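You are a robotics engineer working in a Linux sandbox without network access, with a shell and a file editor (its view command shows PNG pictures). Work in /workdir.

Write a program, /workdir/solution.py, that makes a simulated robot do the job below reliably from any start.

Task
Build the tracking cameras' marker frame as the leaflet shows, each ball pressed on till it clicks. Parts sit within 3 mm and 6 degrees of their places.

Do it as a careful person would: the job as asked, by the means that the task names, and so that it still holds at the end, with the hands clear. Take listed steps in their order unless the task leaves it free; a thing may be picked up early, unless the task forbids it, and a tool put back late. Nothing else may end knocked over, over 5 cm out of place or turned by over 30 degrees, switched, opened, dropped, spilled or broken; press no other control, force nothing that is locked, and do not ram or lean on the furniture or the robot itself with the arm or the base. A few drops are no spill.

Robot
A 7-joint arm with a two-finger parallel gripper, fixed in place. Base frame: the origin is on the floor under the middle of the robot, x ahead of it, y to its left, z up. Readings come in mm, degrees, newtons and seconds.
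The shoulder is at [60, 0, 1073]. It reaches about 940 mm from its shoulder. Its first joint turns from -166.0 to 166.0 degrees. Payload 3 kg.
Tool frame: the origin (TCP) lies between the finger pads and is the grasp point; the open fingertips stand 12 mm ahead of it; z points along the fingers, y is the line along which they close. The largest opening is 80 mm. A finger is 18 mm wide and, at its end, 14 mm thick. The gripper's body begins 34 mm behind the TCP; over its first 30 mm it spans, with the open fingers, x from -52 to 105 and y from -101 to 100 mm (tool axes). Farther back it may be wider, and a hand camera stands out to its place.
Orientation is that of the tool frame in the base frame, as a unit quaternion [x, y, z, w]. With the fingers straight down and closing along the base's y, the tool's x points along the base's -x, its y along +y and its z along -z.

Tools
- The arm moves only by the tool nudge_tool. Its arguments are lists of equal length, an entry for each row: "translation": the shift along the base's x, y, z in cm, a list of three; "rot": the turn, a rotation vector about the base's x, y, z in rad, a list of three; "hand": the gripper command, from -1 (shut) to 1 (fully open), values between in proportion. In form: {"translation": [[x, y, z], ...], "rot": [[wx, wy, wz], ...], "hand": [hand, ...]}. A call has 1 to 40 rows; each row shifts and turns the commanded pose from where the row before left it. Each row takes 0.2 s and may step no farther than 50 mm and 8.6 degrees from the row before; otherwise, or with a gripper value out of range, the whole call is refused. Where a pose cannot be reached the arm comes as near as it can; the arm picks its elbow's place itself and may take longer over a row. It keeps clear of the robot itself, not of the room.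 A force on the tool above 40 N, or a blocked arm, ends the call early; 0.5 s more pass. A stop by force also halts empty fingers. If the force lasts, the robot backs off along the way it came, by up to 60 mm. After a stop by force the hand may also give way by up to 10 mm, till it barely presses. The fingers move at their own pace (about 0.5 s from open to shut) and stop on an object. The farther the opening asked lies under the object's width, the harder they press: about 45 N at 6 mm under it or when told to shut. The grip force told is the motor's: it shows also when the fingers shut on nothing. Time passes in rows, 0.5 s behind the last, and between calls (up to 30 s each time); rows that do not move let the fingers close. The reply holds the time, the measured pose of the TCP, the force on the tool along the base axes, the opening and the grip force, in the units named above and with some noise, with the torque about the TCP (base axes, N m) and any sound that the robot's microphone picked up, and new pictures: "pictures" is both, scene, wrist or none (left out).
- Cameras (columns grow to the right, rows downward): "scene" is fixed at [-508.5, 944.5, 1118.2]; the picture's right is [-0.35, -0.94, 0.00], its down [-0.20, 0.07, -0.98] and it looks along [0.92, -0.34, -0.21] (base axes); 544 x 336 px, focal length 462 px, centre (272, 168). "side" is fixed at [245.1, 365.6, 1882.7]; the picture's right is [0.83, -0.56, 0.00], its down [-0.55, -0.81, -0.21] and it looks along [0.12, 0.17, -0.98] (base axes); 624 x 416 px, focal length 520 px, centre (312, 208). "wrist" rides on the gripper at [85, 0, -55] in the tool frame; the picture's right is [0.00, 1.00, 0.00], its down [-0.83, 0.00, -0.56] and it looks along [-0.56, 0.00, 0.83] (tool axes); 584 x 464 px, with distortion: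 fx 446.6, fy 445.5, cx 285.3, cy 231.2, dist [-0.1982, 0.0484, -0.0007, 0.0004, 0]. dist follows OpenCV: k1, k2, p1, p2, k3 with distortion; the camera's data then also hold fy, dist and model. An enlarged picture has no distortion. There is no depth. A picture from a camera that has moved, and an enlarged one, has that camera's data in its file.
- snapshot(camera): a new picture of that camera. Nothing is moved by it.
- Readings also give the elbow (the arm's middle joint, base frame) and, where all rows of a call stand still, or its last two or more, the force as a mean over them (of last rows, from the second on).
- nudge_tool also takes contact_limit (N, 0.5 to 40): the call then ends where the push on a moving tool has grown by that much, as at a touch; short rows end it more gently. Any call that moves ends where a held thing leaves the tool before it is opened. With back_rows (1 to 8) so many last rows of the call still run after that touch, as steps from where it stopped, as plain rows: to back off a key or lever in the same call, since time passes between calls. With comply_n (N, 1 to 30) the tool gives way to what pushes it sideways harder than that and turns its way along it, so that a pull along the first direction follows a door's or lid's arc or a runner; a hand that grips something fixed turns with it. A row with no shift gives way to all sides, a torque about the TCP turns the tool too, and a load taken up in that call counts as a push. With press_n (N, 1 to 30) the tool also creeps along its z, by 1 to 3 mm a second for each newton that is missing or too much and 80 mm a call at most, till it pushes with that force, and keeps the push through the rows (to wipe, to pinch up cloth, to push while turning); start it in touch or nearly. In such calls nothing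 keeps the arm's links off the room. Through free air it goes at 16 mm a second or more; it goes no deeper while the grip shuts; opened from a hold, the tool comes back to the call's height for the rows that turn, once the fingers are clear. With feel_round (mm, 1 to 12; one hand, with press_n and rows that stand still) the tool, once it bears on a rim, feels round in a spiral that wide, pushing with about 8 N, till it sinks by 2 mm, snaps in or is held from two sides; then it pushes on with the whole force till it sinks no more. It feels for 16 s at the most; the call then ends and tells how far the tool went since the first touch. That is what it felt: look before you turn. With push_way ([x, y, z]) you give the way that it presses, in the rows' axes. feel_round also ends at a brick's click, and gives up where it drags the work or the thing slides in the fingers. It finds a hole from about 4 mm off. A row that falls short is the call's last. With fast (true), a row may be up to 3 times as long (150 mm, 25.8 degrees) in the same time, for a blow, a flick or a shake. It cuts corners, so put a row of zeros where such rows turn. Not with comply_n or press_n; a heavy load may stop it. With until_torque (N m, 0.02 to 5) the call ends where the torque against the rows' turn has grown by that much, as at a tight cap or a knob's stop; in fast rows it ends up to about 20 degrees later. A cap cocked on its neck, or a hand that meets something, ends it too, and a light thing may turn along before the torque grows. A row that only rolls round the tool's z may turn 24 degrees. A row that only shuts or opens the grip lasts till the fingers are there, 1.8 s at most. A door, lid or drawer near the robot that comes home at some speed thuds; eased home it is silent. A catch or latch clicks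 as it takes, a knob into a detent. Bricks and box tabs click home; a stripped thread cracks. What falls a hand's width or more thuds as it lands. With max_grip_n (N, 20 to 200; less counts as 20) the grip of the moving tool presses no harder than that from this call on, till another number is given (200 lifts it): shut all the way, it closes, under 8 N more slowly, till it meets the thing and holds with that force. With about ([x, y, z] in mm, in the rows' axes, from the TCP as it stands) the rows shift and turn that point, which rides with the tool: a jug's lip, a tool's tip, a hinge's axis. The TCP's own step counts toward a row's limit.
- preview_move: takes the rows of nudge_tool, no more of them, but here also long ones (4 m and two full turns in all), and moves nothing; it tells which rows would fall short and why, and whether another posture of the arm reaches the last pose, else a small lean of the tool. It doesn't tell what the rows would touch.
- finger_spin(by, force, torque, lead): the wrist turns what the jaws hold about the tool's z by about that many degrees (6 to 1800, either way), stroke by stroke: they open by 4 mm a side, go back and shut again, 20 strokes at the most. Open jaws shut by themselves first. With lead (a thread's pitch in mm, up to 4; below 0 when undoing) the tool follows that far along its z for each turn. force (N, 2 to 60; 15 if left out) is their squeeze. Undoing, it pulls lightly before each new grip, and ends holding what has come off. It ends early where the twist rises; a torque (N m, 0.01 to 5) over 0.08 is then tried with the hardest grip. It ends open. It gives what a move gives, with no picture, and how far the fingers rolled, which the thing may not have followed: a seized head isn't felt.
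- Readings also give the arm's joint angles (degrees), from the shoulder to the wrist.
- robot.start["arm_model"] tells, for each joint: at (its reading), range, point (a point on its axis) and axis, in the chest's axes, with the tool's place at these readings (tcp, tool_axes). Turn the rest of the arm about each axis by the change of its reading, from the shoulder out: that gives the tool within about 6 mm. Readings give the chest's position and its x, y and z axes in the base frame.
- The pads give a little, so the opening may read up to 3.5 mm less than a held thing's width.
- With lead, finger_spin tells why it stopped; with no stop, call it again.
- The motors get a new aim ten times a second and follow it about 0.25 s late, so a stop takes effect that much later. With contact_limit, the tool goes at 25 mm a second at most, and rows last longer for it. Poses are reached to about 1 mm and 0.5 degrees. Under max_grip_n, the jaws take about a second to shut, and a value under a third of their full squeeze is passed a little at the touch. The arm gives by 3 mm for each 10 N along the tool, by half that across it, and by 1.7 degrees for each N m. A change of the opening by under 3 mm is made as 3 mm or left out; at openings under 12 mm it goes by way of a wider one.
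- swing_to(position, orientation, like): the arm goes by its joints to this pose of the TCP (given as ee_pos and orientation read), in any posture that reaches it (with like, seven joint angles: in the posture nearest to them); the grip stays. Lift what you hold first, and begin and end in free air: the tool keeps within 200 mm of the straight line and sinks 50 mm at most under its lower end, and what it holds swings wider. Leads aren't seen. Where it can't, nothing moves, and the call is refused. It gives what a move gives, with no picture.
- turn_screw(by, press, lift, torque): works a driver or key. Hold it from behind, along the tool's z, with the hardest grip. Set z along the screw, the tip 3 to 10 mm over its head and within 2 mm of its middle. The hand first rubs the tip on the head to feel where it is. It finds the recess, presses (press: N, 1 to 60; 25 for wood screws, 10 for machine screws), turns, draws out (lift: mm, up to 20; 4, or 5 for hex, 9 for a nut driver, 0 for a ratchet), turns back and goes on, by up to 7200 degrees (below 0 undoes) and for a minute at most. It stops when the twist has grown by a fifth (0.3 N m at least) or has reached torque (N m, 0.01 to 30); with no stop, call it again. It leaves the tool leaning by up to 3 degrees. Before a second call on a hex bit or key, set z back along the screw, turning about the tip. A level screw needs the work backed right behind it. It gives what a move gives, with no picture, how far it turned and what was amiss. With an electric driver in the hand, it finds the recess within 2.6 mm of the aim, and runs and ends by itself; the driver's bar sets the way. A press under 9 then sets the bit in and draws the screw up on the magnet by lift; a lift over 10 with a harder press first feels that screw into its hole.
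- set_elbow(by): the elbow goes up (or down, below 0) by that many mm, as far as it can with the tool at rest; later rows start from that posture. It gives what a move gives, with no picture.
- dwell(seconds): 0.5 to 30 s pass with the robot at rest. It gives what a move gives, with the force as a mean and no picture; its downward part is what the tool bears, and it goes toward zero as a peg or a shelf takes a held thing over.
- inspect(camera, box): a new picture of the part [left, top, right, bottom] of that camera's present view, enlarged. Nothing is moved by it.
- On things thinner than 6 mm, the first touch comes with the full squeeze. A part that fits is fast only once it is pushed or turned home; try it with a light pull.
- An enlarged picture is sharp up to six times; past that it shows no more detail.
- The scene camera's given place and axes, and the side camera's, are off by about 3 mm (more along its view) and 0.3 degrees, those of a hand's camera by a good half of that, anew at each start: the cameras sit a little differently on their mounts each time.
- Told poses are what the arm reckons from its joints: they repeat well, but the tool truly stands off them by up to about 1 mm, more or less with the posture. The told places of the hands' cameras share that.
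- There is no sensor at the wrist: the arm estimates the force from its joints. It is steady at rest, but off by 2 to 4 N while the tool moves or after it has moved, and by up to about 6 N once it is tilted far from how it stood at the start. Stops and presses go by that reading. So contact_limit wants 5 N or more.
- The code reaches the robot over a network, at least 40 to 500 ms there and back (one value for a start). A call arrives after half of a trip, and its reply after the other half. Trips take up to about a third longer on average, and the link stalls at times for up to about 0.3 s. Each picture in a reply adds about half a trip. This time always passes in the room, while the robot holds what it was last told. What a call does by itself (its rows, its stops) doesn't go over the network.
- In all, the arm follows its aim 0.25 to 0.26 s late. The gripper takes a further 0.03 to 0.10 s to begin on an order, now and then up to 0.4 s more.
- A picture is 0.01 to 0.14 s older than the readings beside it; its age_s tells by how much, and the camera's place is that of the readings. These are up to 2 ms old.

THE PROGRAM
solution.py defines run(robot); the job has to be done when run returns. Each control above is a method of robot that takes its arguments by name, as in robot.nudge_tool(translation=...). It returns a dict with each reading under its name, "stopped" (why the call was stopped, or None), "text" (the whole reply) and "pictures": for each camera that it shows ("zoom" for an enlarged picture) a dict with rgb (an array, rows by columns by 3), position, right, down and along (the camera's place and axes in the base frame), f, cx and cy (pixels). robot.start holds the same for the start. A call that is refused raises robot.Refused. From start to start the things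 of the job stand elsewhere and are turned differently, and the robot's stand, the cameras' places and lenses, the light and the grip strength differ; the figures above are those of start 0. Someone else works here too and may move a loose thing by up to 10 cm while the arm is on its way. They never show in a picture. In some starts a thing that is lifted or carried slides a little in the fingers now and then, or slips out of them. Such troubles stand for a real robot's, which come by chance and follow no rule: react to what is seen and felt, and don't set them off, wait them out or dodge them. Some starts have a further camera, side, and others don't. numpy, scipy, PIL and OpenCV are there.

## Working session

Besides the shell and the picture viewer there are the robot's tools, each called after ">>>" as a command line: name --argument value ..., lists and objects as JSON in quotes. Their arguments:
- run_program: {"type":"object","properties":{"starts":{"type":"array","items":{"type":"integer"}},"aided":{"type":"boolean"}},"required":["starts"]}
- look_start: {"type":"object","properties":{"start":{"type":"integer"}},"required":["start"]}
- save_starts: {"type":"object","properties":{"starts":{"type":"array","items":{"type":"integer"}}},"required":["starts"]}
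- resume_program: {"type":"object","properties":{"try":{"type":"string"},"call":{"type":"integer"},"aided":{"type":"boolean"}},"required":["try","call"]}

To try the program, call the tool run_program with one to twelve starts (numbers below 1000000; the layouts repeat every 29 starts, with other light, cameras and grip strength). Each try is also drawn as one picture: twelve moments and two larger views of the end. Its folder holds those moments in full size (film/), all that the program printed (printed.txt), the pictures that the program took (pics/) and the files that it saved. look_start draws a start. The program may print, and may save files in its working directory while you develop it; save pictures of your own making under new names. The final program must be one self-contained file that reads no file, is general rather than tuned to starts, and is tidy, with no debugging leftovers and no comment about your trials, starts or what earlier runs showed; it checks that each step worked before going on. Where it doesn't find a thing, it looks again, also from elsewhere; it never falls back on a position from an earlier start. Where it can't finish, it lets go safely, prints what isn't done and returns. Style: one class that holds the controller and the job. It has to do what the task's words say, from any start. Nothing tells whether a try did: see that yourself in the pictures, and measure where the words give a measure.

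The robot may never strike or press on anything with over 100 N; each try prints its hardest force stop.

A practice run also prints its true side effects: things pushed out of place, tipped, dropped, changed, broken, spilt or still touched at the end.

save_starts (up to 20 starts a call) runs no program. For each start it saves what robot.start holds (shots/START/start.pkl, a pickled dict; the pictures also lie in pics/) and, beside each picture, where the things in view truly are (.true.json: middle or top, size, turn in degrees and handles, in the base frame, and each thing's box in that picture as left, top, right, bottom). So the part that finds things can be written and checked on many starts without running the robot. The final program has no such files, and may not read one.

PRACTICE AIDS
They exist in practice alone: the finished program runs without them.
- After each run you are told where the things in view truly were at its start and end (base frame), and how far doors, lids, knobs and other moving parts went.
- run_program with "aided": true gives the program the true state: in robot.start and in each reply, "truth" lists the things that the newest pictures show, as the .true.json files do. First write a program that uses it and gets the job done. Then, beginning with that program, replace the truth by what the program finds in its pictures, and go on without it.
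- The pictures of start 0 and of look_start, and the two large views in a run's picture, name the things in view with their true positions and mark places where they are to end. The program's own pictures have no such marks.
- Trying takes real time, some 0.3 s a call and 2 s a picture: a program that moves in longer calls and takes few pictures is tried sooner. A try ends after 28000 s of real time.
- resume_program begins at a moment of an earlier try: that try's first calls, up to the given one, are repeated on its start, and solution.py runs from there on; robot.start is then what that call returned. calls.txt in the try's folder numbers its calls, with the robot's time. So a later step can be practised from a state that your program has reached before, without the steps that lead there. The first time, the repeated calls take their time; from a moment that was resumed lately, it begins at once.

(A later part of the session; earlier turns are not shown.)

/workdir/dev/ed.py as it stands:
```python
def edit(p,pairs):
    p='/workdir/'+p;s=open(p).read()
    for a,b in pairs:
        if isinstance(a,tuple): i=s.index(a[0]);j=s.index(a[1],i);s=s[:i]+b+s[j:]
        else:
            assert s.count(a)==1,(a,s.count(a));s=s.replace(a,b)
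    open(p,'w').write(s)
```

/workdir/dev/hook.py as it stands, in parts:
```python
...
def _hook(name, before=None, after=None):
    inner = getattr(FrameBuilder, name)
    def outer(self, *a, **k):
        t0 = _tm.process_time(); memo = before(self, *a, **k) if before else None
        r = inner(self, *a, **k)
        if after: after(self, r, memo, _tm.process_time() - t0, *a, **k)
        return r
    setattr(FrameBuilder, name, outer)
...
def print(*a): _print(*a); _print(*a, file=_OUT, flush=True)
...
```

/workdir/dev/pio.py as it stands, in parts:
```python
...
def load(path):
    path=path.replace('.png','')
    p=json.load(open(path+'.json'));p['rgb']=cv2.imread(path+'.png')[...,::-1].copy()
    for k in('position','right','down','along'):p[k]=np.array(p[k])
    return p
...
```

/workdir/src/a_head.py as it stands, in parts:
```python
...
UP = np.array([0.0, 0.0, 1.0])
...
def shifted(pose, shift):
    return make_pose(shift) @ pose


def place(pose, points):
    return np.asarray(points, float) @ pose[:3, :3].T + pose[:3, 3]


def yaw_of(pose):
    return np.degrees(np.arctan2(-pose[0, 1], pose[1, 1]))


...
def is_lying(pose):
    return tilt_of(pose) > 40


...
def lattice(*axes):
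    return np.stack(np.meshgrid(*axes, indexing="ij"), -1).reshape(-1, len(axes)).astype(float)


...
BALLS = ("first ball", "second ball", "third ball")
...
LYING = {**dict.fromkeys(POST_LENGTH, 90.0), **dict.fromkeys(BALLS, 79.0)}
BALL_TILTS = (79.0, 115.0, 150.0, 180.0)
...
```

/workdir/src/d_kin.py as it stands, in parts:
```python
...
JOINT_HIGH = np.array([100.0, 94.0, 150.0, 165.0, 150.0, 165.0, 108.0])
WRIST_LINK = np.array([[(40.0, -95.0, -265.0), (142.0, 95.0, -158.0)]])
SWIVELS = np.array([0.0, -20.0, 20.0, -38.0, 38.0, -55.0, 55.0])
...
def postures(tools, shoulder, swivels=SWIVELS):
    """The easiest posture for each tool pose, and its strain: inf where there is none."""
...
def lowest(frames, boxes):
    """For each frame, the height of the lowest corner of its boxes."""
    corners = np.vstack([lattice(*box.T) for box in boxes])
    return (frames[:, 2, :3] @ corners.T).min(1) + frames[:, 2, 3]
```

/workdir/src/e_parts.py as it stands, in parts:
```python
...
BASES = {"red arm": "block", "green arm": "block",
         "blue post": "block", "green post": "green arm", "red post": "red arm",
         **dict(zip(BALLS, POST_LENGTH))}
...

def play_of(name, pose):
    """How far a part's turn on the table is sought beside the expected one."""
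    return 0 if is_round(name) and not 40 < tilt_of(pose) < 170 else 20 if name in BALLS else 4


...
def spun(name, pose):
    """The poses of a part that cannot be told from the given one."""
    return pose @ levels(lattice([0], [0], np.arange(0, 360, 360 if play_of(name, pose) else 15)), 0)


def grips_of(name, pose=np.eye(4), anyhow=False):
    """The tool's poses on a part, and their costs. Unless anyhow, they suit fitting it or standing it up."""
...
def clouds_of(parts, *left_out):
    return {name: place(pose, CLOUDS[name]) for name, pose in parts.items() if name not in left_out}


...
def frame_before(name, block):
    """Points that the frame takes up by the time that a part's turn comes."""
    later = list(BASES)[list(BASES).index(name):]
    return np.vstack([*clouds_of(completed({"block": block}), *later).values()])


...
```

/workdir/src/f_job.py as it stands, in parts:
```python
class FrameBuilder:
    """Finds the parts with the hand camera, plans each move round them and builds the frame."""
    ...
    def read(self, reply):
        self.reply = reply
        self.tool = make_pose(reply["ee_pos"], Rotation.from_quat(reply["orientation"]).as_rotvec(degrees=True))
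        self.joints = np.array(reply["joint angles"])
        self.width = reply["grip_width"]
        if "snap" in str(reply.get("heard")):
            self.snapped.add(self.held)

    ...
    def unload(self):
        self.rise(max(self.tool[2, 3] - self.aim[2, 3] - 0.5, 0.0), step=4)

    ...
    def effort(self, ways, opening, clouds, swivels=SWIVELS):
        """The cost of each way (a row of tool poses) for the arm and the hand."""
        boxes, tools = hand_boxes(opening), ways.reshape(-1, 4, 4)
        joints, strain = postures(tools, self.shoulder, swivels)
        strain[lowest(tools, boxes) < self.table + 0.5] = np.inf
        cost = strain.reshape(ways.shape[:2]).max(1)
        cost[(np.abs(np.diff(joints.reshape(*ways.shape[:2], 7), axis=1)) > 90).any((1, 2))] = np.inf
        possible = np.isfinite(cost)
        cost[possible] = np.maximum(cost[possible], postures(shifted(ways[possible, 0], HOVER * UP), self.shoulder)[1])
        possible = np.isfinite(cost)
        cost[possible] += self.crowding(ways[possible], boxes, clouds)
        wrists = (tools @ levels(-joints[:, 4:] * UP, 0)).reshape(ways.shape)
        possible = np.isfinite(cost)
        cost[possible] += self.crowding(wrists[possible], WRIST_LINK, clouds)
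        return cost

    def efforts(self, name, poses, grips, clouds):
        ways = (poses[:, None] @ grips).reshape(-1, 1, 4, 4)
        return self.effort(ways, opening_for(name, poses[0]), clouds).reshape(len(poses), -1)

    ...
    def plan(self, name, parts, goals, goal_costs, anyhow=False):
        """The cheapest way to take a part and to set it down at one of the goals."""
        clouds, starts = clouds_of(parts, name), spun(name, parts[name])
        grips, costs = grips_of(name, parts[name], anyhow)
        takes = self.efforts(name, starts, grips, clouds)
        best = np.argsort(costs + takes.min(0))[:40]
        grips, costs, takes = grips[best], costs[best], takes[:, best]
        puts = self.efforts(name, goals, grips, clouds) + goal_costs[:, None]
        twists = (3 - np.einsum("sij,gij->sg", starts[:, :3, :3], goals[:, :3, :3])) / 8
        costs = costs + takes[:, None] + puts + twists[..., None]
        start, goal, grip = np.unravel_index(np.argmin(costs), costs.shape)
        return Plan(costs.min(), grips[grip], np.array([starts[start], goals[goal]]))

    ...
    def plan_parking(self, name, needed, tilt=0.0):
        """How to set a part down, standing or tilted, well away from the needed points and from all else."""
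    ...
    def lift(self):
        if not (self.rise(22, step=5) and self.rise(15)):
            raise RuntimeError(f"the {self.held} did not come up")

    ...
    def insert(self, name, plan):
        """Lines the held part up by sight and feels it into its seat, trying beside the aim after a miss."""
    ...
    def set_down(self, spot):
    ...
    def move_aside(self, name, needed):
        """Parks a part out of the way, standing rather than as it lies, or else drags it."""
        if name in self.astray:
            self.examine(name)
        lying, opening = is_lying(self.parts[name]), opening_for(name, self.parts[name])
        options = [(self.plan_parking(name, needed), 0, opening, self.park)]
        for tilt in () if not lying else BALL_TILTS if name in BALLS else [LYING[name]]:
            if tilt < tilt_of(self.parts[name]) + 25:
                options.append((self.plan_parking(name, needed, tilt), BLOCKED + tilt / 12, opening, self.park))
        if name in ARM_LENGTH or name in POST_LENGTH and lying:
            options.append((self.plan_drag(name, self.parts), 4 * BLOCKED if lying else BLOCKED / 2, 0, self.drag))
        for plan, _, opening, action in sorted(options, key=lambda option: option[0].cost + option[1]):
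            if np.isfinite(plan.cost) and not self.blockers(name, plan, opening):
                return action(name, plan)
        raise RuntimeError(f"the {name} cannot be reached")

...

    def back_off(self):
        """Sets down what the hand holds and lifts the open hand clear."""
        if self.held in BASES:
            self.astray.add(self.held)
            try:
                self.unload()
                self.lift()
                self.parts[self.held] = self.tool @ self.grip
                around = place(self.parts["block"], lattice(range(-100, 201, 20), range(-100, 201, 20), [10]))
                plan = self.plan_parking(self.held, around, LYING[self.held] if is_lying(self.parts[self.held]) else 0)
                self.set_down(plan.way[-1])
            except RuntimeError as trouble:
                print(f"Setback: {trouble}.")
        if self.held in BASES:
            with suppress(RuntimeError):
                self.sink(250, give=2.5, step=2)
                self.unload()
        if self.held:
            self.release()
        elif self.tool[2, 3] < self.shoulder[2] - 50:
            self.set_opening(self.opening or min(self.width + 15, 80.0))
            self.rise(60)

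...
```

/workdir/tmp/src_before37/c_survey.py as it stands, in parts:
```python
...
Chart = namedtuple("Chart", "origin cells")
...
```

```bash
cd /workdir; grep -l "at its end" runs/*/trace.txt; echo; grep -c "stopped on its way" runs/*/trace.txt | grep -v ":0"; echo; grep -h "swing True\|swing False" runs/03*/trace.txt runs/040*/trace.txt | head -40; echo; cat dev/hook.py
```

```text
runs/023_start28/trace.txt
runs/040_start168/trace.txt

runs/023_start28/trace.txt:1
runs/027_start58/trace.txt:1
runs/040_start168/trace.txt:2

[79 p12]    swing True [392.09 327.05 940.79] [ 37.  -2.  -0. 143.  46.  44.  62.] [ 14.  -2.  23. 143.  46.  44.  62.]
[647 p83]    swing True [ 689.72  304.53 1110.25] [  27.   11.   -0.  112. -125.   26.  -22.] [ 94.  64. -93. 119. -41. -29. -56.]



import pickle as _pk, time as _tm, traceback as _tb
np.set_printoptions(precision=2, suppress=True, linewidth=200)
_LOG = []
FORCE = set()
def _rv(P): return Rotation.from_matrix(P[:3, :3]).as_rotvec(degrees=True)
def _hook(name, before=None, after=None):
    inner = getattr(FrameBuilder, name)
    def outer(self, *a, **k):
        t0 = _tm.process_time(); memo = before(self, *a, **k) if before else None
        r = inner(self, *a, **k)
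        if after: after(self, r, memo, _tm.process_time() - t0, *a, **k)
        return r
    setattr(FrameBuilder, name, outer)
_OUT = open('trace.txt', 'w'); _print = print
def print(*a): _print(*a); _print(*a, file=_OUT, flush=True)
def _say(self, *a): _print(f"[{self.reply.get('time', 0):.0f} p{len(_LOG)}]", *a, file=_OUT, flush=True)
_fit = fit; _last = {}
def fit(*a, **k):
    r = _fit(*a, **k); _last['support'] = r[1]; _last['n'] = _last.get('n', 0) + 1; return r
_snap = FrameBuilder.snap
def _snap2(self):
    real = self.robot
    class R:
        def snapshot(_, **k):
            r = real.snapshot(**k); _last['truth'] = r.get('truth'); return r
    self.robot = R()
    try: r = _snap(self)
    finally: self.robot = real
    _LOG.append(dict(picture={k: v for k, v in r[0].items() if k != 'rgb'}, tool=r[1], width=r[2], parts=dict(self.parts), held=self.held, grip=self.grip, mount=self.mount, white=self.white, table=self.table, truth=_last['truth'], notes=[], built=set(self.built)))
    return r
FrameBuilder.snap = _snap2
def _loc(self, r, memo, dt, name, view, **k):
    views = [view]
    e = np.linalg.inv(memo) @ self.parts[name]; _LOG[-1]['notes'].append(('locate', name, self.parts[name], len(views)))
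    _say(self, '   loc', name, len(views), 'd', e[:3, 3], f"{yaw_of(e):.2f} sup {_last['support']:.2f} z {self.parts[name][2, 3] - self.table:.2f}")
_hook('locate', lambda s, n, v, **k: s.parts[n], _loc)
_hook('find_upset', None, lambda s, r, m, dt, *a: r is not None and _say(s, '   UPSET', s.held))
def _gr(self, r, memo, dt, view):
    e = np.linalg.inv(memo[0]) @ self.grip; _LOG[-1]['notes'].append(('grip', self.held, self.parts[self.held], 1))
    _say(self, '   grip', self.held, 'd', e[:3, 3], _rv(e), f"tcp", np.linalg.inv(self.grip)[:3, 3], 'LOOSE' * bool(abs(e[2, 3]) > 1))
_hook('measure_grip', lambda s, v: (s.grip, _last['n']), _gr)
def _st(self, r, memo, dt, goal):
    _last['steer'] = (np.linalg.inv(goal) @ self.tool @ self.grip)
_hook('trim', None, _st)
def _sk(self, r, memo, dt, distance, give, step=1.2):
    e = _last.pop('steer', None)
    _say(self, f'   sink {r:.1f}/{distance:.1f} lag {self.tool[2, 3] - self.aim[2, 3]:.1f}', 'F', self.reply['contact_force'], 'drift', (self.tool - memo)[:2, 3], *(() if e is None else ('from', e[:3, 3], _rv(e))))
_hook('sink', lambda s, *a, **k: s.tool, _sk)
_hook('press_home', None, lambda s, r, m, dt, goal: _say(s, '   home', r, f'over {s.height_over(goal):.1f}', s.reply['contact_force'], s.reply.get('heard')))
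def _pl(tag):
    def f(self, r, memo, dt, *a, **k):
        _say(self, tag, a[:1], a[2:], f'cost {r.cost:.1f} cpu {dt:.1f} grip', r.grip[:3, 3], f'tilt {np.degrees(np.arcsin(r.grip[2, 0])):.0f}', r.way[0][:2, 3], f'{yaw_of(r.way[0]):.0f} ->', r.way[-1][:2, 3], f'{yaw_of(r.way[-1]):.0f}')
    return f
_hook('plan_site', None, _pl('SITE')); _hook('plan_parking', None, _pl('PARK'))
_hook('approach', lambda s, n, p, o: _pl('TAKE')(s, p, 0, 0, n))
_hook('take', None, lambda s, r, m, dt, n, p: _say(s, '   width', s.width, 'F', s.reply['contact_force'], 'q', s.joints.round().astype(int)))
_hook('drag', lambda s, n, p: _say(s, 'DRAG', n))
_hook('set_down', None, lambda s, r, m, dt, spot: _say(s, 'SET', spot[:3, 3], is_lying(spot)))
def _iv(self, r, memo, dt, views):
    _say(self, f'SURVEY cpu {dt:.1f} table {self.table:.1f}', ' '.join(f"{n[0] + n.split()[-1][0]}{p[0, 3]:.0f},{p[1, 3]:.0f},{p[2, 3] - self.table:.0f}" for n, p in self.parts.items() if n not in self.built))
    _last.setdefault('worlds', []).append((self.table, dict(self.parts), tuple(self.ground), dict(self.robot.start, pictures={'wrist': {k: v for k, v in self.robot.start['pictures']['wrist'].items() if k != 'rgb'}})))
_hook('interpret', None, _iv)
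_hook('calibrate', None, lambda s, r, m, dt: _say(s, f"CALIB table {s.table:.2f} sup {_last['support']:.2f} mount", s.mount[:3, 3], _rv(s.mount)))
_hook('swing', None, lambda s, r, m, dt, t, j: (not r or np.abs(s.joints - j).max() > 15) and _say(s, '   swing', r, t[:3, 3], j.round(), s.joints.round()))
def _fc(self, r, memo, dt, corners, step):
    z = [(c @ self.grip)[2, 3] - self.table for c in corners] if self.held else [0]
    _say(self, '   rows', r, len(corners), f'z {np.median(z):.0f}/{max(z):.0f}', 'dq', (self.joints - postures(corners[-1], self.shoulder)[0][0]).round())
_hook('follow_corners', None, _fc)
def _tru(name): return sorted({(tuple(t['centre']), t['yaw'], t.get('tilt')) for t in _last['truth'] or () if t['name'] == ('marker ball' if name in BALLS else name)})
def _ex(self, r, memo, dt, name):
    p = self.parts[name]; _LOG[-1]['notes'].append(('examine', name, p, 3))
    _say(self, 'EXAM', name, middle_of(name, p), f'yaw {yaw_of(p):.0f} tilt {np.degrees(np.arccos(min(p[2, 2], 1))):.0f} cpu {dt:.0f} TRUE', min(_tru(name) or [((0, 0, 0),)], key=lambda t: np.linalg.norm(t[0] - p[:3, 3])))
_hook('examine', None, _ex)
_hook('measure_skews', None, lambda s, r, m, dt: _say(s, 'SKEW', {k: round(float(v), 2) for k, v in r.items()}, ' '.join(f"{n}: {middle_of(n, s.parts[n])[:2]} {yaw_of(s.parts[n]):.1f}" for n in ('block', *ARM_LENGTH)), f'cpu {dt:.1f}'))
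SKEW = {}
def _sq(self):
    for arm in list(SKEW):
        self.measure_skews(); keep = SEATS[arm]; SEATS[arm] = keep @ level((8, 0, 0), SKEW.pop(arm)) @ level((-8, 0, 0))
        _say(self, 'FORCED SKEW', arm); self.straighten(arm); SEATS[arm] = keep
_hook('square_up', _sq)
_rng = np.random.default_rng()
_follow = FrameBuilder.follow
def _follow2(self, way, **k):
    names = [f.name for f in _tb.extract_stack()]
    if self.held in FORCE and 'carry' in names and 'insert' in names and len(way) > 8:
        FORCE.discard(self.held); n = int(_rng.uniform(0.15, 0.95) * len(way)); way = way[:n + 2]
        legs = list(zip([self.aim, *way], way))
        self.read(self.robot.nudge_tool(translation=[((b - a)[:3, 3] / 10).tolist() for a, b in legs], rot=[np.radians(turn_between(a, b)).tolist() for a, b in legs], hand=[-1] * (len(legs) - 3) + [0.1] * 3, pictures='none'))
        self.opening = 50; self.set_opening(0.0); self.aim = self.tool; _say(self, 'FORCED'); self.check_hold()
    return _follow(self, way, **k)
FrameBuilder.follow = _follow2
_hook('follow', None, lambda s, r, m, dt, w, **k: (not r or s.reply.get('heard') not in (None, 'snap')) and _say(s, '   STOP', s.reply['stopped'], s.reply.get('heard'), s.reply['contact_force'], (s.tool - w[-1])[:3, 3], [l for l in s.reply['text'].split('\n') if 'reach' in l]))
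def _ch(self):
    if self.held and self.width < KINDS[kind_of(self.held)].width - 7:
        _say(self, 'DROP', self.held, 'at', (self.tool @ self.grip)[:3, 3], 'from', _last.get('took'), [l for l in self.reply['text'].split('\n') if l.split(':')[0] not in self.robot.start and 'joints allow' not in l], [f.name for f in _tb.extract_stack()[-7:-2] if f.name != 'outer'])
        _last['drop'] = self.held
_hook('check_hold', _ch)
_hook('lift', lambda s: _last.update(took=(s.tool[:3, 3].round(), s.reply['time'])))
def run(robot):
    try: FrameBuilder(robot).build()
    except Exception: print(_tb.format_exc())
    _pk.dump(dict(log=_LOG, worlds=_last.get('worlds')), open('log.pkl', 'wb'))
    print('cpu', round(_tm.process_time()))
```

View /workdir/runs/040_start168/film.png

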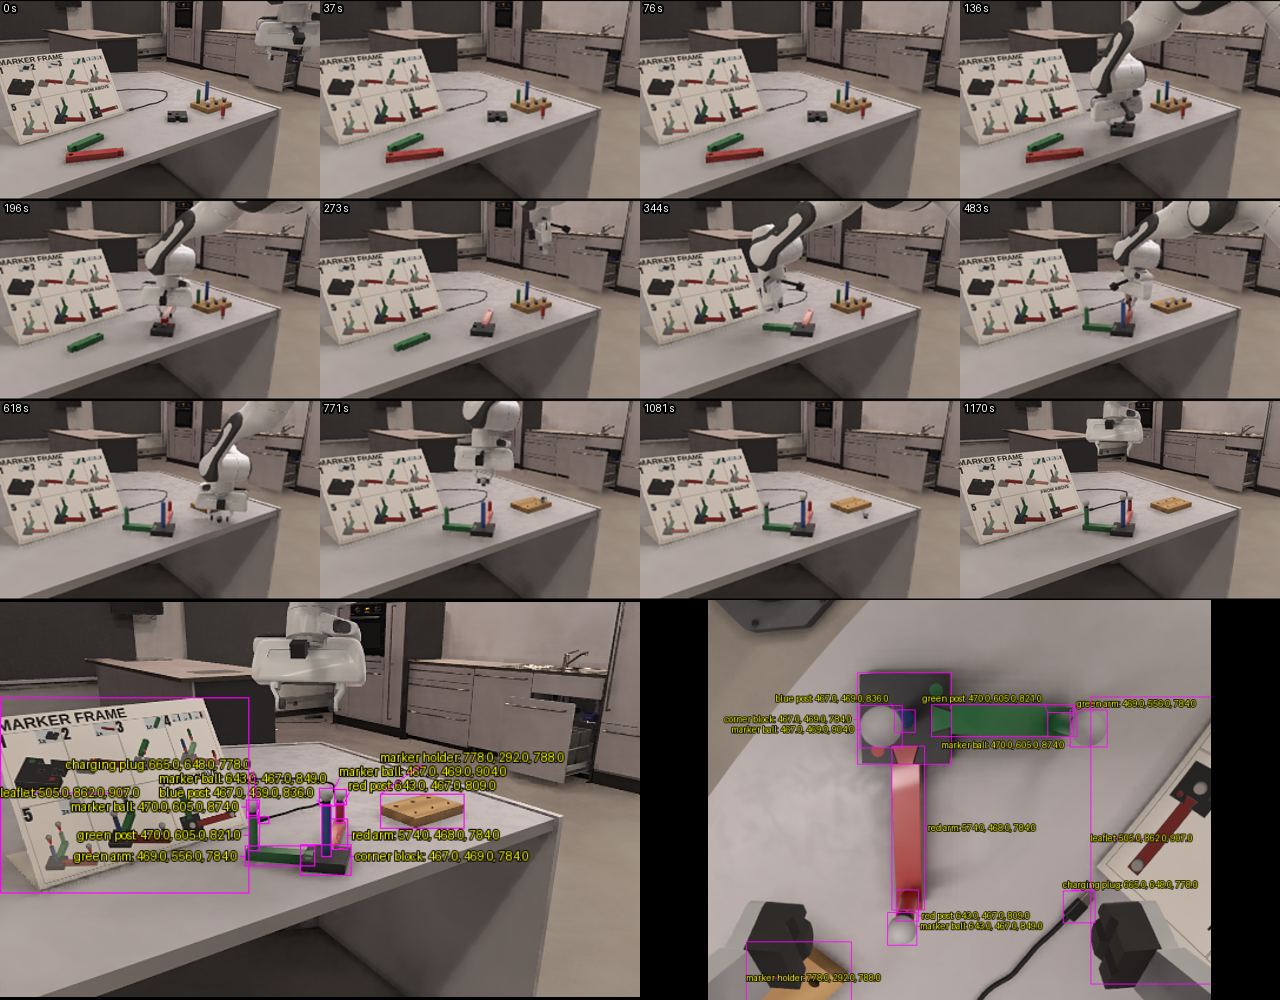

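```bash
cd /workdir; cat > dev/q5.py <<'EOF'
import sys, glob, pickle, numpy as np
sys.path.insert(0, '/workdir')
import importlib.util
src = ''.join(open(f).read() for f in sorted(glob.glob('/workdir/src/[a-f]_*.py')))
G = {}; exec(src, G)
np.set_printoptions(precision=0, suppress=True, linewidth=200)
for f in sorted(glob.glob('/workdir/runs/0[2-4]*/log.pkl')):
    try: log = pickle.load(open(f, 'rb'))['log']
    except Exception as e: continue
    tools = np.array([e['tool'] for e in log]) if log else None
    if tools is None: continue
    q, s = G['postures'](tools, np.array([60, 0, 1073.]))
    for k in np.flatnonzero(np.abs(q[:, 4]) > 75):
        print(f.split('/')[-2], k, log[k]['held'], q[k], round(float(s[k]), 2))
EOF
python dev/q5.py | head -80
```

```text
020_start2 40 None [  11.   44.   62.  123.  -98.   26. -111.] 0.8
021_start10 8 None [ -97.   38.   93.  149.  -93.   31. -109.] 0.72
022_start12 121 None [  55.   36.  -35.  123.   88.   37. -120.] 0.2
022_start12 122 second ball [ 21.  29.   0. 122. 131.  29.  14.] 0.02
023_start28 22 None [ 37.  36.  35. 110. -87.  29. -89.] 0.23
023_start28 88 None [ -59.   39.   78.  152. -107.   23.   67.] 0.92
023_start28 89 None [  88.   27.  -48.  147.  113.   31. -130.] 0.2
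023_start28 122 None [ 71.  49. -26. 100.  77.  23. -77.] 0.4
024_start44 97 None [ 66.   9.   0. 139.  87.  13.  73.] 0.88
025_start44 10 None [ 65.   9.  -0. 140.  87.  14.  72.] 0.85
026_start47 70 None [ 57.  14.   0. 134.  77.  18.  75.] 0.51
026_start47 81 None [ 60.   7.   0. 143.  86.  16.  68.] 0.65
026_start47 82 None [-10.  23.  63. 143. -97.  21.  95.] 0.61
026_start47 83 None [  -9.   44.   60.  142. -119.   37.  105.] 1.4
026_start54 43 None [ 88.  31. -41. 118.  83.  38.  76.] 0.2
026_start54 63 None [ -9.  48.  56. 117. -90.  24.  55.] 0.89
026_start54 64 None [100.  54. -48. 112. 106.  27. -78.] 0.78
026_start54 76 None [ -9.  48.  56. 116. -91.  24.  57.] 0.87
026_start54 77 None [100.  54. -48. 111. 106.  26. -77.] 0.8
027_start59 43 None [ 90.  33. -39. 114.  82.  35.  82.] 0.2
027_start60 42 None [ 49.   9.  -0. 140.  79.  21.  66.] 0.28
027_start68 8 None [ -94.   38.   90.  148.  -95.   30. -109.] 0.72
028_start86 22 None [ 37.  36.  35. 110. -87.  28. -89.] 0.23
028_start86 31 None [ 34.  34.  37. 114. -88.  28. -86.] 0.23
029_start87 37 None [ 99.  38. -34. 106.  79.  28.  98.] 0.48
029_start87 56 None [ 91.  39. -33. 103.  77.  32.  95.] 0.31
029_start89 32 None [ 93.  37. -34. 121.  78.  36.  65.] 0.2
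029_start89 33 green arm [ -16.   46.   59.  123.  -76.   27. -143.] 0.77
029_start89 34 green arm [ -13.   48.   55.  122.  -81.   26. -139.] 0.82
029_start89 35 green arm [ -12.   49.   53.  121.  -83.   25. -138.] 0.82
029_start89 36 None [ -16.   46.   59.  123.  -76.   27. -143.] 0.76
029_start97 8 None [ -94.   38.   91.  148.  -95.   31. -108.] 0.72
030_start100 59 None [   8.   44.   61.  124.  -99.   25. -113.] 0.85
030_start101 55 None [ 65.  16.   0. 131.  81.  13.  78.] 0.9
030_start102 65 None [ 99.  35. -37. 112.  83.  29.  90.] 0.23
030_start102 87 blue post [32. 50. -0. 82. 78. 82. 48.] 0.0
030_start103 43 None [  -1.   41.   70.  139. -108.   20. -112.] 1.06
030_start104 48 None [100.  36. -35. 107.  78.  28.  99.] 0.51
030_start104 59 None [ 99.  37. -35. 107.  77.  28.  99.] 0.55
030_start104 70 None [ 99.  38. -34. 105.  79.  28.  98.] 0.51
030_start104 81 None [ 99.  37. -35. 107.  78.  28.  99.] 0.52
030_start104 92 None [ 99.  36. -35. 107.  77.  28.  99.] 0.54
030_start104 103 None [ 99.  38. -33. 105.  79.  28.  98.] 0.52
030_start104 122 None [100.  37. -35. 107.  77.  28.  99.] 0.56
030_start104 133 None [ 99.  38. -33. 105.  78.  28.  99.] 0.55
030_start104 144 None [ 98.  38. -34. 105.  78.  28.  98.] 0.51
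030_start104 155 None [100.  36. -35. 107.  77.  28. 100.] 0.57
030_start104 166 None [ 99.  38. -33. 105.  78.  28.  99.] 0.54
030_start104 177 None [100.  36. -35. 107.  77.  29.  99.] 0.54
030_start104 188 None [100.  36. -35. 107.  78.  28.  99.] 0.52
030_start104 199 None [ 99.  38. -33. 105.  78.  28.  98.] 0.51
031_start112 43 None [ 93.  30. -43. 120.  84.  36.  78.] 0.2
031_start112 90 None [ 99.  33. -38. 111.  78.  31.  94.] 0.29
031_start115 22 None [ 36.  36.  36. 110. -86.  29. -89.] 0.22
031_start118 32 None [ 92.  37. -35. 122.  78.  36.  64.] 0.2
031_start118 43 None [ 65.  19.  -0. 126.  77.  13.  83.] 0.87
032_start126 8 None [ -96.   38.   92.  148.  -94.   31. -109.] 0.72
034_start127 10 None [   9.   45.   60.  120.  -95.   24. -119.] 0.89
034_start127 21 None [   9.   45.   60.  120.  -94.   24. -119.] 0.89
034_start127 32 None [   9.   45.   60.  120.  -94.   24. -119.] 0.89
034_start127 43 None [   9.   45.   60.  120.  -95.   24. -119.] 0.89
034_start127 54 None [   9.   45.   60.  120.  -95.   24. -119.] 0.89
034_start127 65 None [   9.   45.   60.  120.  -95.   24. -119.] 0.88
034_start127 76 None [   9.   45.   60.  120.  -95.   24. -119.] 0.89
034_start127 87 None [   9.   45.   60.  120.  -95.   24. -119.] 0.88
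034_start127 98 None [   9.   45.   60.  120.  -95.   24. -119.] 0.89
034_start127 109 None [   9.   45.   60.  120.  -95.   23. -119.] 0.9
034_start127 120 None [   9.   45.   60.  120.  -94.   24. -120.] 0.89
034_start127 131 None [   9.   45.   60.  120.  -95.   24. -118.] 0.88
034_start127 142 None [   9.   45.   60.  120.  -95.   24. -119.] 0.87
034_start127 153 None [   9.   45.   60.  120.  -95.   24. -119.] 0.88
034_start127 164 None [   9.   45.   60.  120.  -94.   24. -120.] 0.89
034_start127 175 None [   9.   45.   60.  120.  -95.   24. -118.] 0.89
035_start127 10 None [   9.   45.   60.  120.  -94.   24. -119.] 0.88
035_start127 16 None [  15.   48.   56.  112.  -88.   24. -126.] 0.88
036_start136 49 None [  23.   49.   54.  112.  -84.   20. -136.] 1.09
039_start16 33 red post [ 62.  29.  -0. 119. -82.  40. -47.] 0.0
039_start16 42 None [  45.   30.   43.  122. -114.   32.  -62.] 0.2
039_start19 33 red post [ 50.  40.  -0. 102. -81.  33. -61.] 0.0
039_start19 42 None [  34.   37.   35.  109. -106.   31.  -71.] 0.2
```

```bash
cd /workdir; cat dev/resume.py; cat dev/mock2.py | head -60; cat build.sh
```

```text
"""usage: resume.py TRY PIC [lost]: solution.py goes on from the state logged at picture PIC"""
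import sys,pickle,base64,subprocess,zlib
r,k=sys.argv[1],int(sys.argv[2]);D=pickle.load(open(f'/workdir/runs/{r}/log.pkl','rb'));e=D['log'][k-1];W=D['worlds']
st=dict(start=W[0][3],parts=e['parts'],built=e['built'],mount=e['mount'],white=e['white'],table=e['table'],ground=W[min(int(sys.argv[4]) if len(sys.argv)>4 else 1,len(W)-1)][2],lost=sys.argv[3] if len(sys.argv)>3 else None)
subprocess.run(['/workdir/build.sh'])
open('/workdir/solution.py','a').write(f'''
import base64, zlib
_ST = _pk.loads(zlib.decompress(base64.b64decode({base64.b64encode(zlib.compress(pickle.dumps(st)))!r})))
_init = FrameBuilder.__init__
def _init2(self, robot):
    class R: start = _ST['start']
    _init(self, R); self.robot = robot
    self.read(robot.dwell(seconds=0.5)); self.aim = self.tool; self.opening = 79
    self.parts, self.built, self.mount, self.white, self.table = (_ST[k] for k in ('parts', 'built', 'mount', 'white', 'table'))
    self.ground = Chart(*_ST['ground']); self.calibrated = True; self.sited = bool(self.built); self.snapped = set(self.built)
    if _ST['lost']: self.astray.add(_ST['lost']); self.parts.pop(_ST['lost'], None)
FrameBuilder.__init__ = _init2
''')
from mock import *
import io,contextlib,os
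class M2(Mock):
    def survey(s):
        super().survey()
        for n in s.parts:
            if n not in s.built and not s.built: s.parts[n]=s.parts[n]@level((*s.rng.normal(size=2)*.6,0),s.rng.normal()*.3) if n!='leaflet' else s.parts[n]
    def square_up(s):
        s.set_opening(80.);v=s.look_round(np.mean([s.parts[p][:3,3] for p in POST_LENGTH],0),290,(20,20))
        s.log.append(f'views{len(v)} '+' '.join(f'{s.plan_fitting(b,s.parts).cost:.1f}' for b in BALLS[1:]));return True
def shove(m,name):
    cl=clouds_of(m.parts,name)
    for _ in range(300):
        a=m.rng.random()*360;P=shifted(m.parts[name],heading(a)*m.rng.uniform(30,100))
        if lookup(m.ground,corners_of(name,P)).min()>5 and min(gaps(P[None],BOUNDS[name][None],c)[0] for c in cl.values())>12:
            m.parts[name]=m.world0[name]=P;m.log.append('<'+name+'>');return
def two(a):
    k,n=divmod(a,100);m=M2(n);t=time.time();m.rng=np.random.default_rng(a);m.surveyed=False
    if k>=10: shove(m,os.environ.get('WHO') or ['block','red arm','green arm','red post'][(k+n)%4])
    o=io.StringIO()
    with contextlib.redirect_stdout(o):
        try: m.build()
        except Exception: print(traceback.format_exc()[-350:])
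    print(a,f'{time.time()-t:.0f}s',' '.join(m.log),o.getvalue().replace('\n',' ')[:400],flush=True);return draw(m,a)
if __name__=='__main__':
    from multiprocessing import Pool
    with Pool(2) as P: ims=P.map(two,[int(a) for a in sys.argv[1:]],1)
    mont(ims,'/workdir/tmp/a.png',5,0.8)
#!/bin/bash
cd /workdir; cat src/[a-f]_*.py > solution.py
[ "$1" = final ] || cat dev/hook.py >> solution.py
[ "$1" = drop ] && echo "FORCE = {${2:-*POST_LENGTH, BALLS[0]}}" >> solution.py
python -m py_compile solution.py && wc -l solution.py
```

```bash
cd /workdir; cp -r src tmp/src_before41; python - <<'EOF'
import sys
sys.path.insert(0,'dev')
from ed import edit
edit('src/f_job.py', [
("""        strain[lowest(tools, boxes) < self.table + 0.5] = np.inf
""", """        strain += np.maximum(np.abs(joints[:, 4]) - EASY_TWIST, 0) / 10
        strain[lowest(tools, boxes) < self.table + 0.5] = np.inf
"""),
("""        \"\"\"The cheapest way to take a part and to set it down at one of the goals.\"\"\"
        clouds, starts = clouds_of(parts, name), spun(name, parts[name])
        grips, costs = grips_of(name, parts[name], anyhow)
        takes = self.efforts(name, starts, grips, clouds)
""", """        \"\"\"The cheapest way to take a part, unless it is held already, and to set it down at one of the goals.\"\"\"
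        clouds, starts = clouds_of(parts, name), spun(name, parts[name])
        if name == self.held:
            starts, grips, costs, takes = starts[:1], np.linalg.inv([self.grip]), np.zeros(1), np.zeros((1, 1))
        else:
            grips, costs = grips_of(name, parts[name], anyhow)
            takes = self.efforts(name, starts, grips, clouds)
"""),
("""        for tilt in () if not lying else BALL_TILTS if name in BALLS else [LYING[name]]:
""", """        for tilt in lying_tilts(name) if lying else ():
"""),
("""    def back_off(self):
        \"\"\"Sets down what the hand holds and lifts the open hand clear.\"\"\"
        if self.held in BASES:
            self.astray.add(self.held)
            try:
                self.unload()
                self.lift()
                self.parts[self.held] = self.tool @ self.grip
                around = place(self.parts["block"], lattice(range(-100, 201, 20), range(-100, 201, 20), [10]))
                plan = self.plan_parking(self.held, around, LYING[self.held] if is_lying(self.parts[self.held]) else 0)
                self.set_down(plan.way[-1])
            except RuntimeError as trouble:
""", """    def put_away(self):
        \"\"\"Sets the held part down away from the frame, standing if the grip on it allows that.\"\"\"
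        self.unload()
        self.lift()
        self.parts[self.held] = self.tool @ self.grip
        around = place(self.parts["block"], lattice(range(-100, 201, 20), range(-100, 201, 20), [10]))
        for tilt in (0, *lying_tilts(self.held)):
            plan = self.plan_parking(self.held, around, tilt)
            if np.isfinite(plan.cost):
                return self.set_down(plan.way[-1])
        raise RuntimeError(f"there is no place to set the {self.held} down")

    def back_off(self):
        \"\"\"Sets down what the hand holds and lifts the open hand clear.\"\"\"
        if self.held in BASES:
            self.astray.add(self.held)
            try:
                self.put_away()
            except RuntimeError as trouble:
"""),
])
edit('src/e_parts.py', [
("""def play_of(name, pose):
""", """def lying_tilts(name):
    return BALL_TILTS if name in BALLS else [LYING[name]] if name in LYING else []


def play_of(name, pose):
"""),
])
edit('src/d_kin.py', [
("""WRIST_LINK = """, """# Beyond this turn of the fifth joint the wrist is bent over backwards, and the way there is cramped.
EASY_TWIST = 90.0
WRIST_LINK = """),
])
EOF
grep -n "def resting" -A12 src/*.py; awk 'length>120' src/*.py; ./build.sh
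cat > dev/t168.py <<'EOF'
import sys, glob, pickle, numpy as np
src = ''.join(open(f).read() for f in sorted(glob.glob('/workdir/src/[a-f]_*.py')))
exec(src)
np.set_printoptions(precision=1, suppress=True, linewidth=200)
D = pickle.load(open('/workdir/runs/040_start168/log.pkl', 'rb')); W = D['worlds']; e = D['log'][81]
class R: start = W[0][3]
b = FrameBuilder(R)
b.parts, b.built, b.mount, b.white, b.table = (e[k] for k in ('parts', 'built', 'mount', 'white', 'table'))
b.ground = Chart(*W[3][2])
name = 'first ball'
p = b.plan_parking(name, frame_before(name, b.parts['block']))
print(p.cost, p.way[:, :3, 3], yaw_of(p.way[1]), postures(p.way @ p.grip, b.shoulder))
b.held, b.grip = name, np.linalg.inv(p.grip)
for pose in (p.way[0], p.way[1]):
    b.parts[name] = shifted(pose, 100 * UP)
    around = place(b.parts["block"], lattice(range(-100, 201, 20), range(-100, 201, 20), [10]))
    for tilt in (0, *lying_tilts(name)):
        q = b.plan_parking(name, around, tilt)
        print(tilt, q.cost, q.way[1][:3, 3], yaw_of(q.way[1]), postures(q.way[1] @ q.grip, b.shoulder))
EOF
python dev/t168.py
```

```text
src/b_vision.py:10:def resting(name, height, tilt=0.0):
src/b_vision.py-11-    """A part's pose as it stands, or lies tilted, on a surface at a height."""
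src/b_vision.py-12-    pose = make_pose(turn=(0, tilt, 0))
src/b_vision.py-13-    return shifted(pose, (height - floor_under(name, pose)) * UP - middle_of(name, pose) * FLAT * (tilt > 0))
src/b_vision.py-14-
src/b_vision.py-15-
src/b_vision.py-16-def project(view, points, camera=None):
src/b_vision.py-17-    """The pixels and depths of points."""
src/b_vision.py-18-    camera = view.camera if camera is None else camera
src/b_vision.py-19-    local = (points - camera[:3, 3]) @ camera[:3, :3]
src/b_vision.py-20-    depth = np.maximum(local[..., 2], 1.0)
src/b_vision.py-21-    return local[..., :2] / depth[..., None] * view.focal + view.centre, depth
src/b_vision.py-22-
1926 solution.py
3.0234676543061942 [[584.4 263.1 784.5]
 [694.5 304.7 797.5]] -28.00219715090023 (array([[  24.4,   38.8,    0. ,  103.7,    8.3,   50.3, -158.8],
       [  35.6,   45.8,    0. ,   99.3,  -96.3,   54.7,  -38.8]]), array([0., 0.]))
0 2.484457154298201 [694.5 304.7 797.5] -28.00219715090023 (array([[ 35.6,  45.8,   0. ,  99.3, -96.3,  54.7, -38.8]]), array([0.]))
79.0 0.23970239486950926 [590.4 269.  784.5] -22.792047137431275 (array([[  23.5,   38.3,    0. ,  105.1,   13.8,   47.2, -144. ]]), array([0.]))
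115.0 inf [591.5 268.5 795.8] -22.792047137431275 (array([[  15.9,   58.3,   -0. ,   71.9,   28.6,   92.4, -151.5]]), array([0.]))
150.0 inf [597.3 266.1 804. ] -22.79204713743127 (array([[  10.2,   90.9,    0. ,   26.8,   49.4,  134.4, -137.5]]), array([inf]))
180.0 inf [544.4 303.1 806.5] -2.792047137431266 (array([[  17.7,   99.4,   -0. ,   26.8,   63.4,  159.2, -127.2]]), array([inf]))
0 inf [634.5 244.7 775.5] -28.00219715090024 (array([[  34.3,   39.4,    0. ,  115.3, -104. ,   55.8,  -27.2]]), array([0.]))
79.0 0.5049821386591237 [621.1 251.8 784.5] -28.002197150900237 (array([[  20.7,   40.9,    0. ,  100.4,   14. ,   48.9, -141.4]]), array([0.]))
115.0 inf [622.1 251.2 795.8] -28.002197150900237 (array([[  12.9,   61.6,    0. ,   65.9,   30.2,   93.9, -148.6]]), array([0.]))
150.0 inf [627.6 248.3 804. ] -28.002197150900233 (array([[   7.3,   90.8,   -0. ,   26.8,   51.8,  132.9, -135.7]]), array([inf]))
180.0 inf [634.5 244.7 806.5] -28.002197150900233 (array([[   6.2,  100. ,   -0. ,   26.8,   77.9,  148.6, -120.1]]), array([inf]))
```

```bash
cd /workdir; awk '$2>=525 && $2<=545' runs/040_start168/calls.txt; cat >> dev/hook.py <<'EOF'
FAIL = set()
def _fl(self, view):
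    if self.held in FAIL:
        FAIL.discard(self.held); raise RuntimeError('forced failure')
_hook('measure_grip', _fl)
EOF
cd dev; python resume.py 040_start168 70 "first ball" 2; echo "FAIL = {'first ball', 'second ball'}" >> ../solution.py; tail -3 ../solution.py | cut -c1-200
```

```text
336 525.8 s nudge_tool
337 527.2 s nudge_tool
338 528.9 s nudge_tool
339 529.8 s nudge_tool
340 533.6 s nudge_tool
341 535.1 s nudge_tool
342 536.2 s nudge_tool
343 537.9 s nudge_tool
344 540.3 s swing_to
345 542.6 s swing_to
346 542.8 s snapshot
347 544.4 s swing_to
348 544.5 s snapshot
1931 solution.py
    if _ST['lost']: self.astray.add(_ST['lost']); self.parts.pop(_ST['lost'], None)
FrameBuilder.__init__ = _init2
FAIL = {'first ball', 'second ball'}
```

>>> resume_program --try "040_start168" --call 341

```text
start 168: the program ran to its end; ended at 556 s after 19 calls; force stops 0; side effects: none; picture: runs/041_start168/film.png
truly, at the start (base frame, mm): corner block middle [606.0, 431.0, 784.0], turned 98.0 degrees; red arm middle [251.0, 639.0, 784.0], turned 112.0 degrees; green arm middle [324.0, 700.0, 784.0], turned -29.0 degrees; green post middle [755.0, 351.0, 823.0], turned -43.0 degrees; blue post middle [795.0, 314.0, 838.0], turned -43.0 degrees; red post middle [635.0, 247.0, 805.0], turned 73.0 degrees; marker ball middle [794.0, 232.0, 811.0], turned -43.0 degrees; marker ball middle [754.0, 270.0, 811.0], turned -43.0 degrees; marker ball middle [714.0, 308.0, 811.0], turned -43.0 degrees; marker holder middle [775.0, 292.0, 788.0], turned -43.0 degrees
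truly, at the end (base frame, mm): corner block middle [467.0, 469.0, 784.0], turned -1.0 degrees; red arm middle [574.0, 468.0, 784.0], turned -1.0 degrees; green arm middle [469.0, 556.0, 784.0], turned 89.0 degrees; green post middle [470.0, 605.0, 821.0], turned -46.0 degrees; blue post middle [467.0, 469.0, 836.0], turned -45.0 degrees; red post middle [643.0, 467.0, 809.0], turned 42.0 degrees; marker ball middle [794.0, 232.0, 811.0], turned -43.0 degrees; marker ball middle [754.0, 270.0, 811.0], turned -43.0 degrees; marker ball middle [599.0, 262.0, 785.0], turned 102.0 degrees
Traceback (most recent call last):
  File "solution.py", line 1923, in run
    try: FrameBuilder(robot).build()
         ~~~~~~~~~~~~~~~~~~~~~~~~~^^
  File "solution.py", line 1796, in build
    self.survey()
    ~~~~~~~~~~~^^
  File "solution.py", line 1221, in survey
    self.interpret([make_view(*shot, self.white, self.mount) for shot in shots])
    ~~~~~~~~~~~~~~^^^^^^^^^^^^^^^^^^^^^^^^^^^^^^^^^^^^^^^^^^^^^^^^^^^^^^^^^^^^^^
  File "solution.py", line 1834, in outer
    if after: after(self, r, memo, _tm.process_time() - t0, *a, **k)
              ~~~~~^^^^^^^^^^^^^^^^^^^^^^^^^^^^^^^^^^^^^^^^^^^^^^^^^
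  File "solution.py", line 1884, in _iv
    _last.setdefault('worlds', []).append((self.table, dict(self.parts), tuple(self.ground), dict(self.robot.start, pictures={'wrist': {k: v for k, v in self.robot.start['pictures']['wrist'].items() if k != 'rgb'}})))
                                                                                                                                                         ~~~~~~~~~~~~~~~~~~~~~~~~~~~~^^^^^^^^^
KeyError: 'wrist'

cpu 27
```

>>> resume_program --try "040_start168" --call 346

```text
start 168: the program ran to its end; ended at 1074 s after 304 calls; force stops 0; side effects: none; picture: runs/042_start168/film.png
truly, at the start (base frame, mm): corner block middle [606.0, 431.0, 784.0], turned 98.0 degrees; red arm middle [251.0, 639.0, 784.0], turned 112.0 degrees; green arm middle [324.0, 700.0, 784.0], turned -29.0 degrees; green post middle [755.0, 351.0, 823.0], turned -43.0 degrees; blue post middle [795.0, 314.0, 838.0], turned -43.0 degrees; red post middle [635.0, 247.0, 805.0], turned 73.0 degrees; marker ball middle [794.0, 232.0, 811.0], turned -43.0 degrees; marker ball middle [754.0, 270.0, 811.0], turned -43.0 degrees; marker ball middle [714.0, 308.0, 811.0], turned -43.0 degrees; marker holder middle [775.0, 292.0, 788.0], turned -43.0 degrees
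truly, at the end (base frame, mm): corner block middle [467.0, 469.0, 784.0], turned -1.0 degrees; red arm middle [574.0, 468.0, 784.0], turned 0.0 degrees; green arm middle [469.0, 556.0, 784.0], turned 89.0 degrees; green post middle [470.0, 605.0, 821.0], turned -46.0 degrees; blue post middle [467.0, 469.0, 836.0], turned -45.0 degrees; red post middle [643.0, 467.0, 809.0], turned 42.0 degrees; marker ball middle [643.0, 467.0, 849.0], turned -60.0 degrees; marker ball middle [470.0, 605.0, 874.0], turned -16.0 degrees; marker ball middle [467.0, 469.0, 904.0], turned 92.0 degrees; charging plug middle [665.0, 648.0, 778.0], turned 141.0 degrees; leaflet middle [505.0, 862.0, 907.0], turned -36.0 degrees; marker holder middle [775.0, 292.0, 788.0], turned -43.0 degrees
Setback: forced failure.
Setback: forced failure.
The frame is built.
cpu 134
```

```bash
cd /workdir; cut -c1-220 runs/042_start168/trace.txt | grep -v "   loc"
```

```text
[560 p8] SURVEY cpu 24.3 table 775.5 ll442,785,0 hh774,292,0 bb467,468,0 sb753,270,22 tb795,234,22 fb601,262,0
[599 p11] EXAM first ball [599.52 262.3  787.42] yaw -4 tilt 79 cpu 6 TRUE ((0, 0, 0),)
[599 p11] PARK ('first ball',) () cost 3.0 cpu 1.7 grip [-4.45  0.   19.36] tilt 65 [584.36 263.27] -4 -> [694.35 304.6 ] -28
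[599 p11] PARK ('first ball',) (79.0,) cost 0.2 cpu 2.9 grip [-4.45  0.   19.36] tilt -69 [584.36 263.27] -4 -> [590.45 269.38] -24
[599 p11] TAKE ('first ball',) () cost 3.0 cpu 0.0 grip [-4.45  0.   19.36] tilt 65 [584.36 263.27] -4 -> [694.35 304.6 ] -28
[627 p13]    width 23.0 F [-1.2, 0.5, 0.1] q [  21   39    3  104    6   50 -157]
[635 p13]    rows True 19 z 41/58 dq [ 38.  13. -47.   2.  31. -26.  -6.]
Setback: forced failure.
[645 p14] PARK ('first ball',) (0,) cost inf cpu 0.2 grip [-3.7  -0.45 19.4 ] tilt 65 [693.74 304.53] -28 -> [633.74 244.53] -28
[645 p14] PARK ('first ball',) (79.0,) cost 0.5 cpu 1.0 grip [-3.7  -0.45 19.4 ] tilt 65 [693.74 304.53] -28 -> [620.33 251.67] -28
[651 p14]    rows True 18 z 40/90 dq [-29.   6.  33.   0. -28.  -0.  18.]
[654 p15]    grip first ball d [-0.02 -0.87 -0.  ] [-0.22  0.   -0.  ] tcp [-3.69  0.35 19.41] 
[662 p15]    sink 6.6/12.0 lag 2.0 F [-0.3, -0.3, 6.2] drift [ 0.4 -0.2]
[667 p15] SET [620.33 251.67 784.46] True
[688 p23] SURVEY cpu 25.6 table 775.5 ll444,786,0 hh774,292,0 bb467,468,0 sb754,269,22 tb794,231,22 fb639,246,0
[728 p26] EXAM first ball [636.86 247.83 787.42] yaw -21 tilt 79 cpu 8 TRUE ((0, 0, 0),)
[728 p26] PARK ('first ball',) () cost 2.8 cpu 1.6 grip [-4.45  0.   19.36] tilt 65 [622.71 253.36] -21 -> [694.31 304.39] -28
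[728 p26] PARK ('first ball',) (79.0,) cost 0.2 cpu 3.2 grip [-4.45  0.   19.36] tilt -69 [622.71 253.36] -21 -> [611.31 263.4 ] -41
[728 p26] TAKE ('first ball',) () cost 2.8 cpu 0.0 grip [-4.45  0.   19.36] tilt 65 [622.71 253.36] -21 -> [694.31 304.39] -28
[756 p28]    width 23.0 F [0.8, -0.3, -0.4] q [  19   42    2   99   10   50 -144]
[763 p28]    rows True 18 z 46/62 dq [ 39.  13. -48.   2.  31. -26.  -6.]
[768 p29]    grip first ball d [-0.58 -0.61 -0.  ] [-0.06  0.   -0.  ] tcp [-3.95  0.03 18.85] 
[776 p29]    sink 5.4/12.0 lag 2.3 F [-0.5, -2.6, 4.9] drift [-0.2 -0.3]
[781 p29] SET [694.31 304.39 797.52] False
[781 p29] TAKE ('first ball',) () cost 0.5 cpu 0.0 grip [ 0.   0.  18.5] tilt 10 [694.31 304.39] 2 -> [466.62 468.23] -0
[794 p31]    width 23.0 F [-0.2, -0.6, 1.0] q [  25   43    1   98   -9   31 -149]
[805 p31]    rows True 24 z 38/176 dq [-3.  0.  3. -0. -1.  0.  0.]
[806 p32]    grip first ball d [-0.39 -0.63 -0.  ] [-0.33  0.    0.  ] tcp [-0.14  0.27 18.48] 
[808 p33]    grip first ball d [-0.01 -0.04 -0.  ] [0.05 0.   0.  ] tcp [-0.13  0.33 18.48] 
[811 p34]    grip first ball d [ 0.01 -0.03  0.  ] [-0.02  0.   -0.  ] tcp [-0.15  0.35 18.48] 
[830 p34]    sink 7.3/6.0 lag -0.3 F [1.6, -0.6, 1.5] drift [-0.1 -1.1] from [-0.27  0.53  0.3 ] [ 0.13 -0.22  0.17]
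[836 p34]    home True over -0.3 [0.3, -2.4, 15.8] snap
[841 p35] TAKE ('second ball',) () cost 0.6 cpu 0.0 grip [ 0.   0.  18.5] tilt 10 [754.12 269.26] -28 -> [467.63 604.53] -0
[853 p37]    width 22.7 F [1.3, -1.9, 0.7] q [  23   50   -1   82  -11   42 -122]
[866 p37]    rows True 34 z 55/146 dq [-8.  0. 10.  0. -7.  1.  4.]
Setback: forced failure.
[871 p38] PARK ('second ball',) (0,) cost 0.5 cpu 0.3 grip [-0.26 -0.39 18.08] tilt 10 [467.17 604.14] -0 -> [307.17 604.14] -0
[877 p38]    rows True 18 z 26/183 dq [-2. -0.  2.  0. -2.  0.  1.]
[878 p39]    grip second ball d [-0.38 -0.73 -0.  ] [-0.45  0.   -0.  ] tcp [ 0.12  0.2  18.08] 
[886 p39]    sink 5.0/12.0 lag 1.5 F [0.5, -0.9, 4.3] drift [0.  0.1]
[890 p39] SET [307.17 604.14 775.52] False
[911 p47] SURVEY cpu 23.9 table 775.5 ll442,786,0 hh774,291,0 bb467,468,0 tb795,232,22 sb307,607,0
[954 p50] EXAM second ball [307.96 603.95 791.  ] yaw -0 tilt 0 cpu 6 TRUE ((0, 0, 0),)
[954 p50] TAKE ('second ball',) () cost 0.2 cpu 0.0 grip [ 0.   0.  18.5] tilt 10 [307.96 603.95] -0 -> [467.72 604.1 ] -0
[975 p52]    width 22.7 F [0.6, -0.5, 1.2] q [ 68  40   0 105 -18  33 -96]
[983 p52]    rows True 16 z 26/146 dq [-2.  0.  3. -0. -2.  1.  1.]
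[984 p53]    grip second ball d [-0.07 -0.8  -0.  ] [-0.7   0.01  0.  ] tcp [-0.87  0.31 17.88] 
[986 p54]    grip second ball d [ 0.01 -0.06  0.  ] [-0.02  0.01  0.  ] tcp [-0.88  0.36 17.88] 
[989 p55]    grip second ball d [ 0.   -0.01 -0.  ] [-0.01  0.01 -0.  ] tcp [-0.88  0.37 17.88] 
[1000 p55]    sink 6.7/6.0 lag 0.4 F [0.5, -1.0, 2.2] drift [0.  0.1] from [-0.14 -0.11  0.39] [ 0.22 -0.2  -0.02]
[1007 p55]    home True over 0.3 [-0.9, -2.6, 14.5] snap
[1012 p56] TAKE ('third ball',) () cost 0.9 cpu 0.0 grip [ 0.   0.  18.5] tilt 10 [794.89 231.74] -58 -> [642.89 466.35] -75
[1025 p58]    width 22.7 F [0.6, -0.4, 0.0] q [ 19  58   1  67 -13  53 -95]
[1036 p58]    rows True 23 z 26/121 dq [-2. -0.  2.  1. -2. -0.  1.]
[1037 p59]    grip third ball d [-0.32 -1.22 -0.01] [-0.98  0.    0.  ] tcp [-0.36 -0.11 18.39] 
[1040 p60]    grip third ball d [ 0.05 -0.06  0.  ] [0.9  0.01 0.  ] tcp [-0.41  0.24 18.39] 
[1043 p61]    grip third ball d [ 0.02  0.05 -0.  ] [0.45 0.01 0.  ] tcp [-0.43  0.33 18.39] 
[1051 p61]    sink 6.1/6.0 lag 0.8 F [2.5, -1.0, 2.1] drift [0. 0.] from [ 0.1   0.11 -0.31] [ 0.61 -0.11  0.25]
[1057 p61]    home True over 0.3 [-0.8, -2.9, 14.0] snap
[1071 p64] SKEW {'red arm': 0.05, 'green arm': 0.54} block: [466.72 468.66] -0.5 red arm: [573.03 467.76] -0.3 green arm: [468.03 555.52] 89.4 cpu 1.7
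The frame is built.
cpu 134
```

```bash
cd /workdir; ./build.sh; tail -3 solution.py | cut -c1-150
```

```text
1931 solution.py
    if self.held in FAIL:
        FAIL.discard(self.held); raise RuntimeError('forced failure')
_hook('measure_grip', _fl)
```

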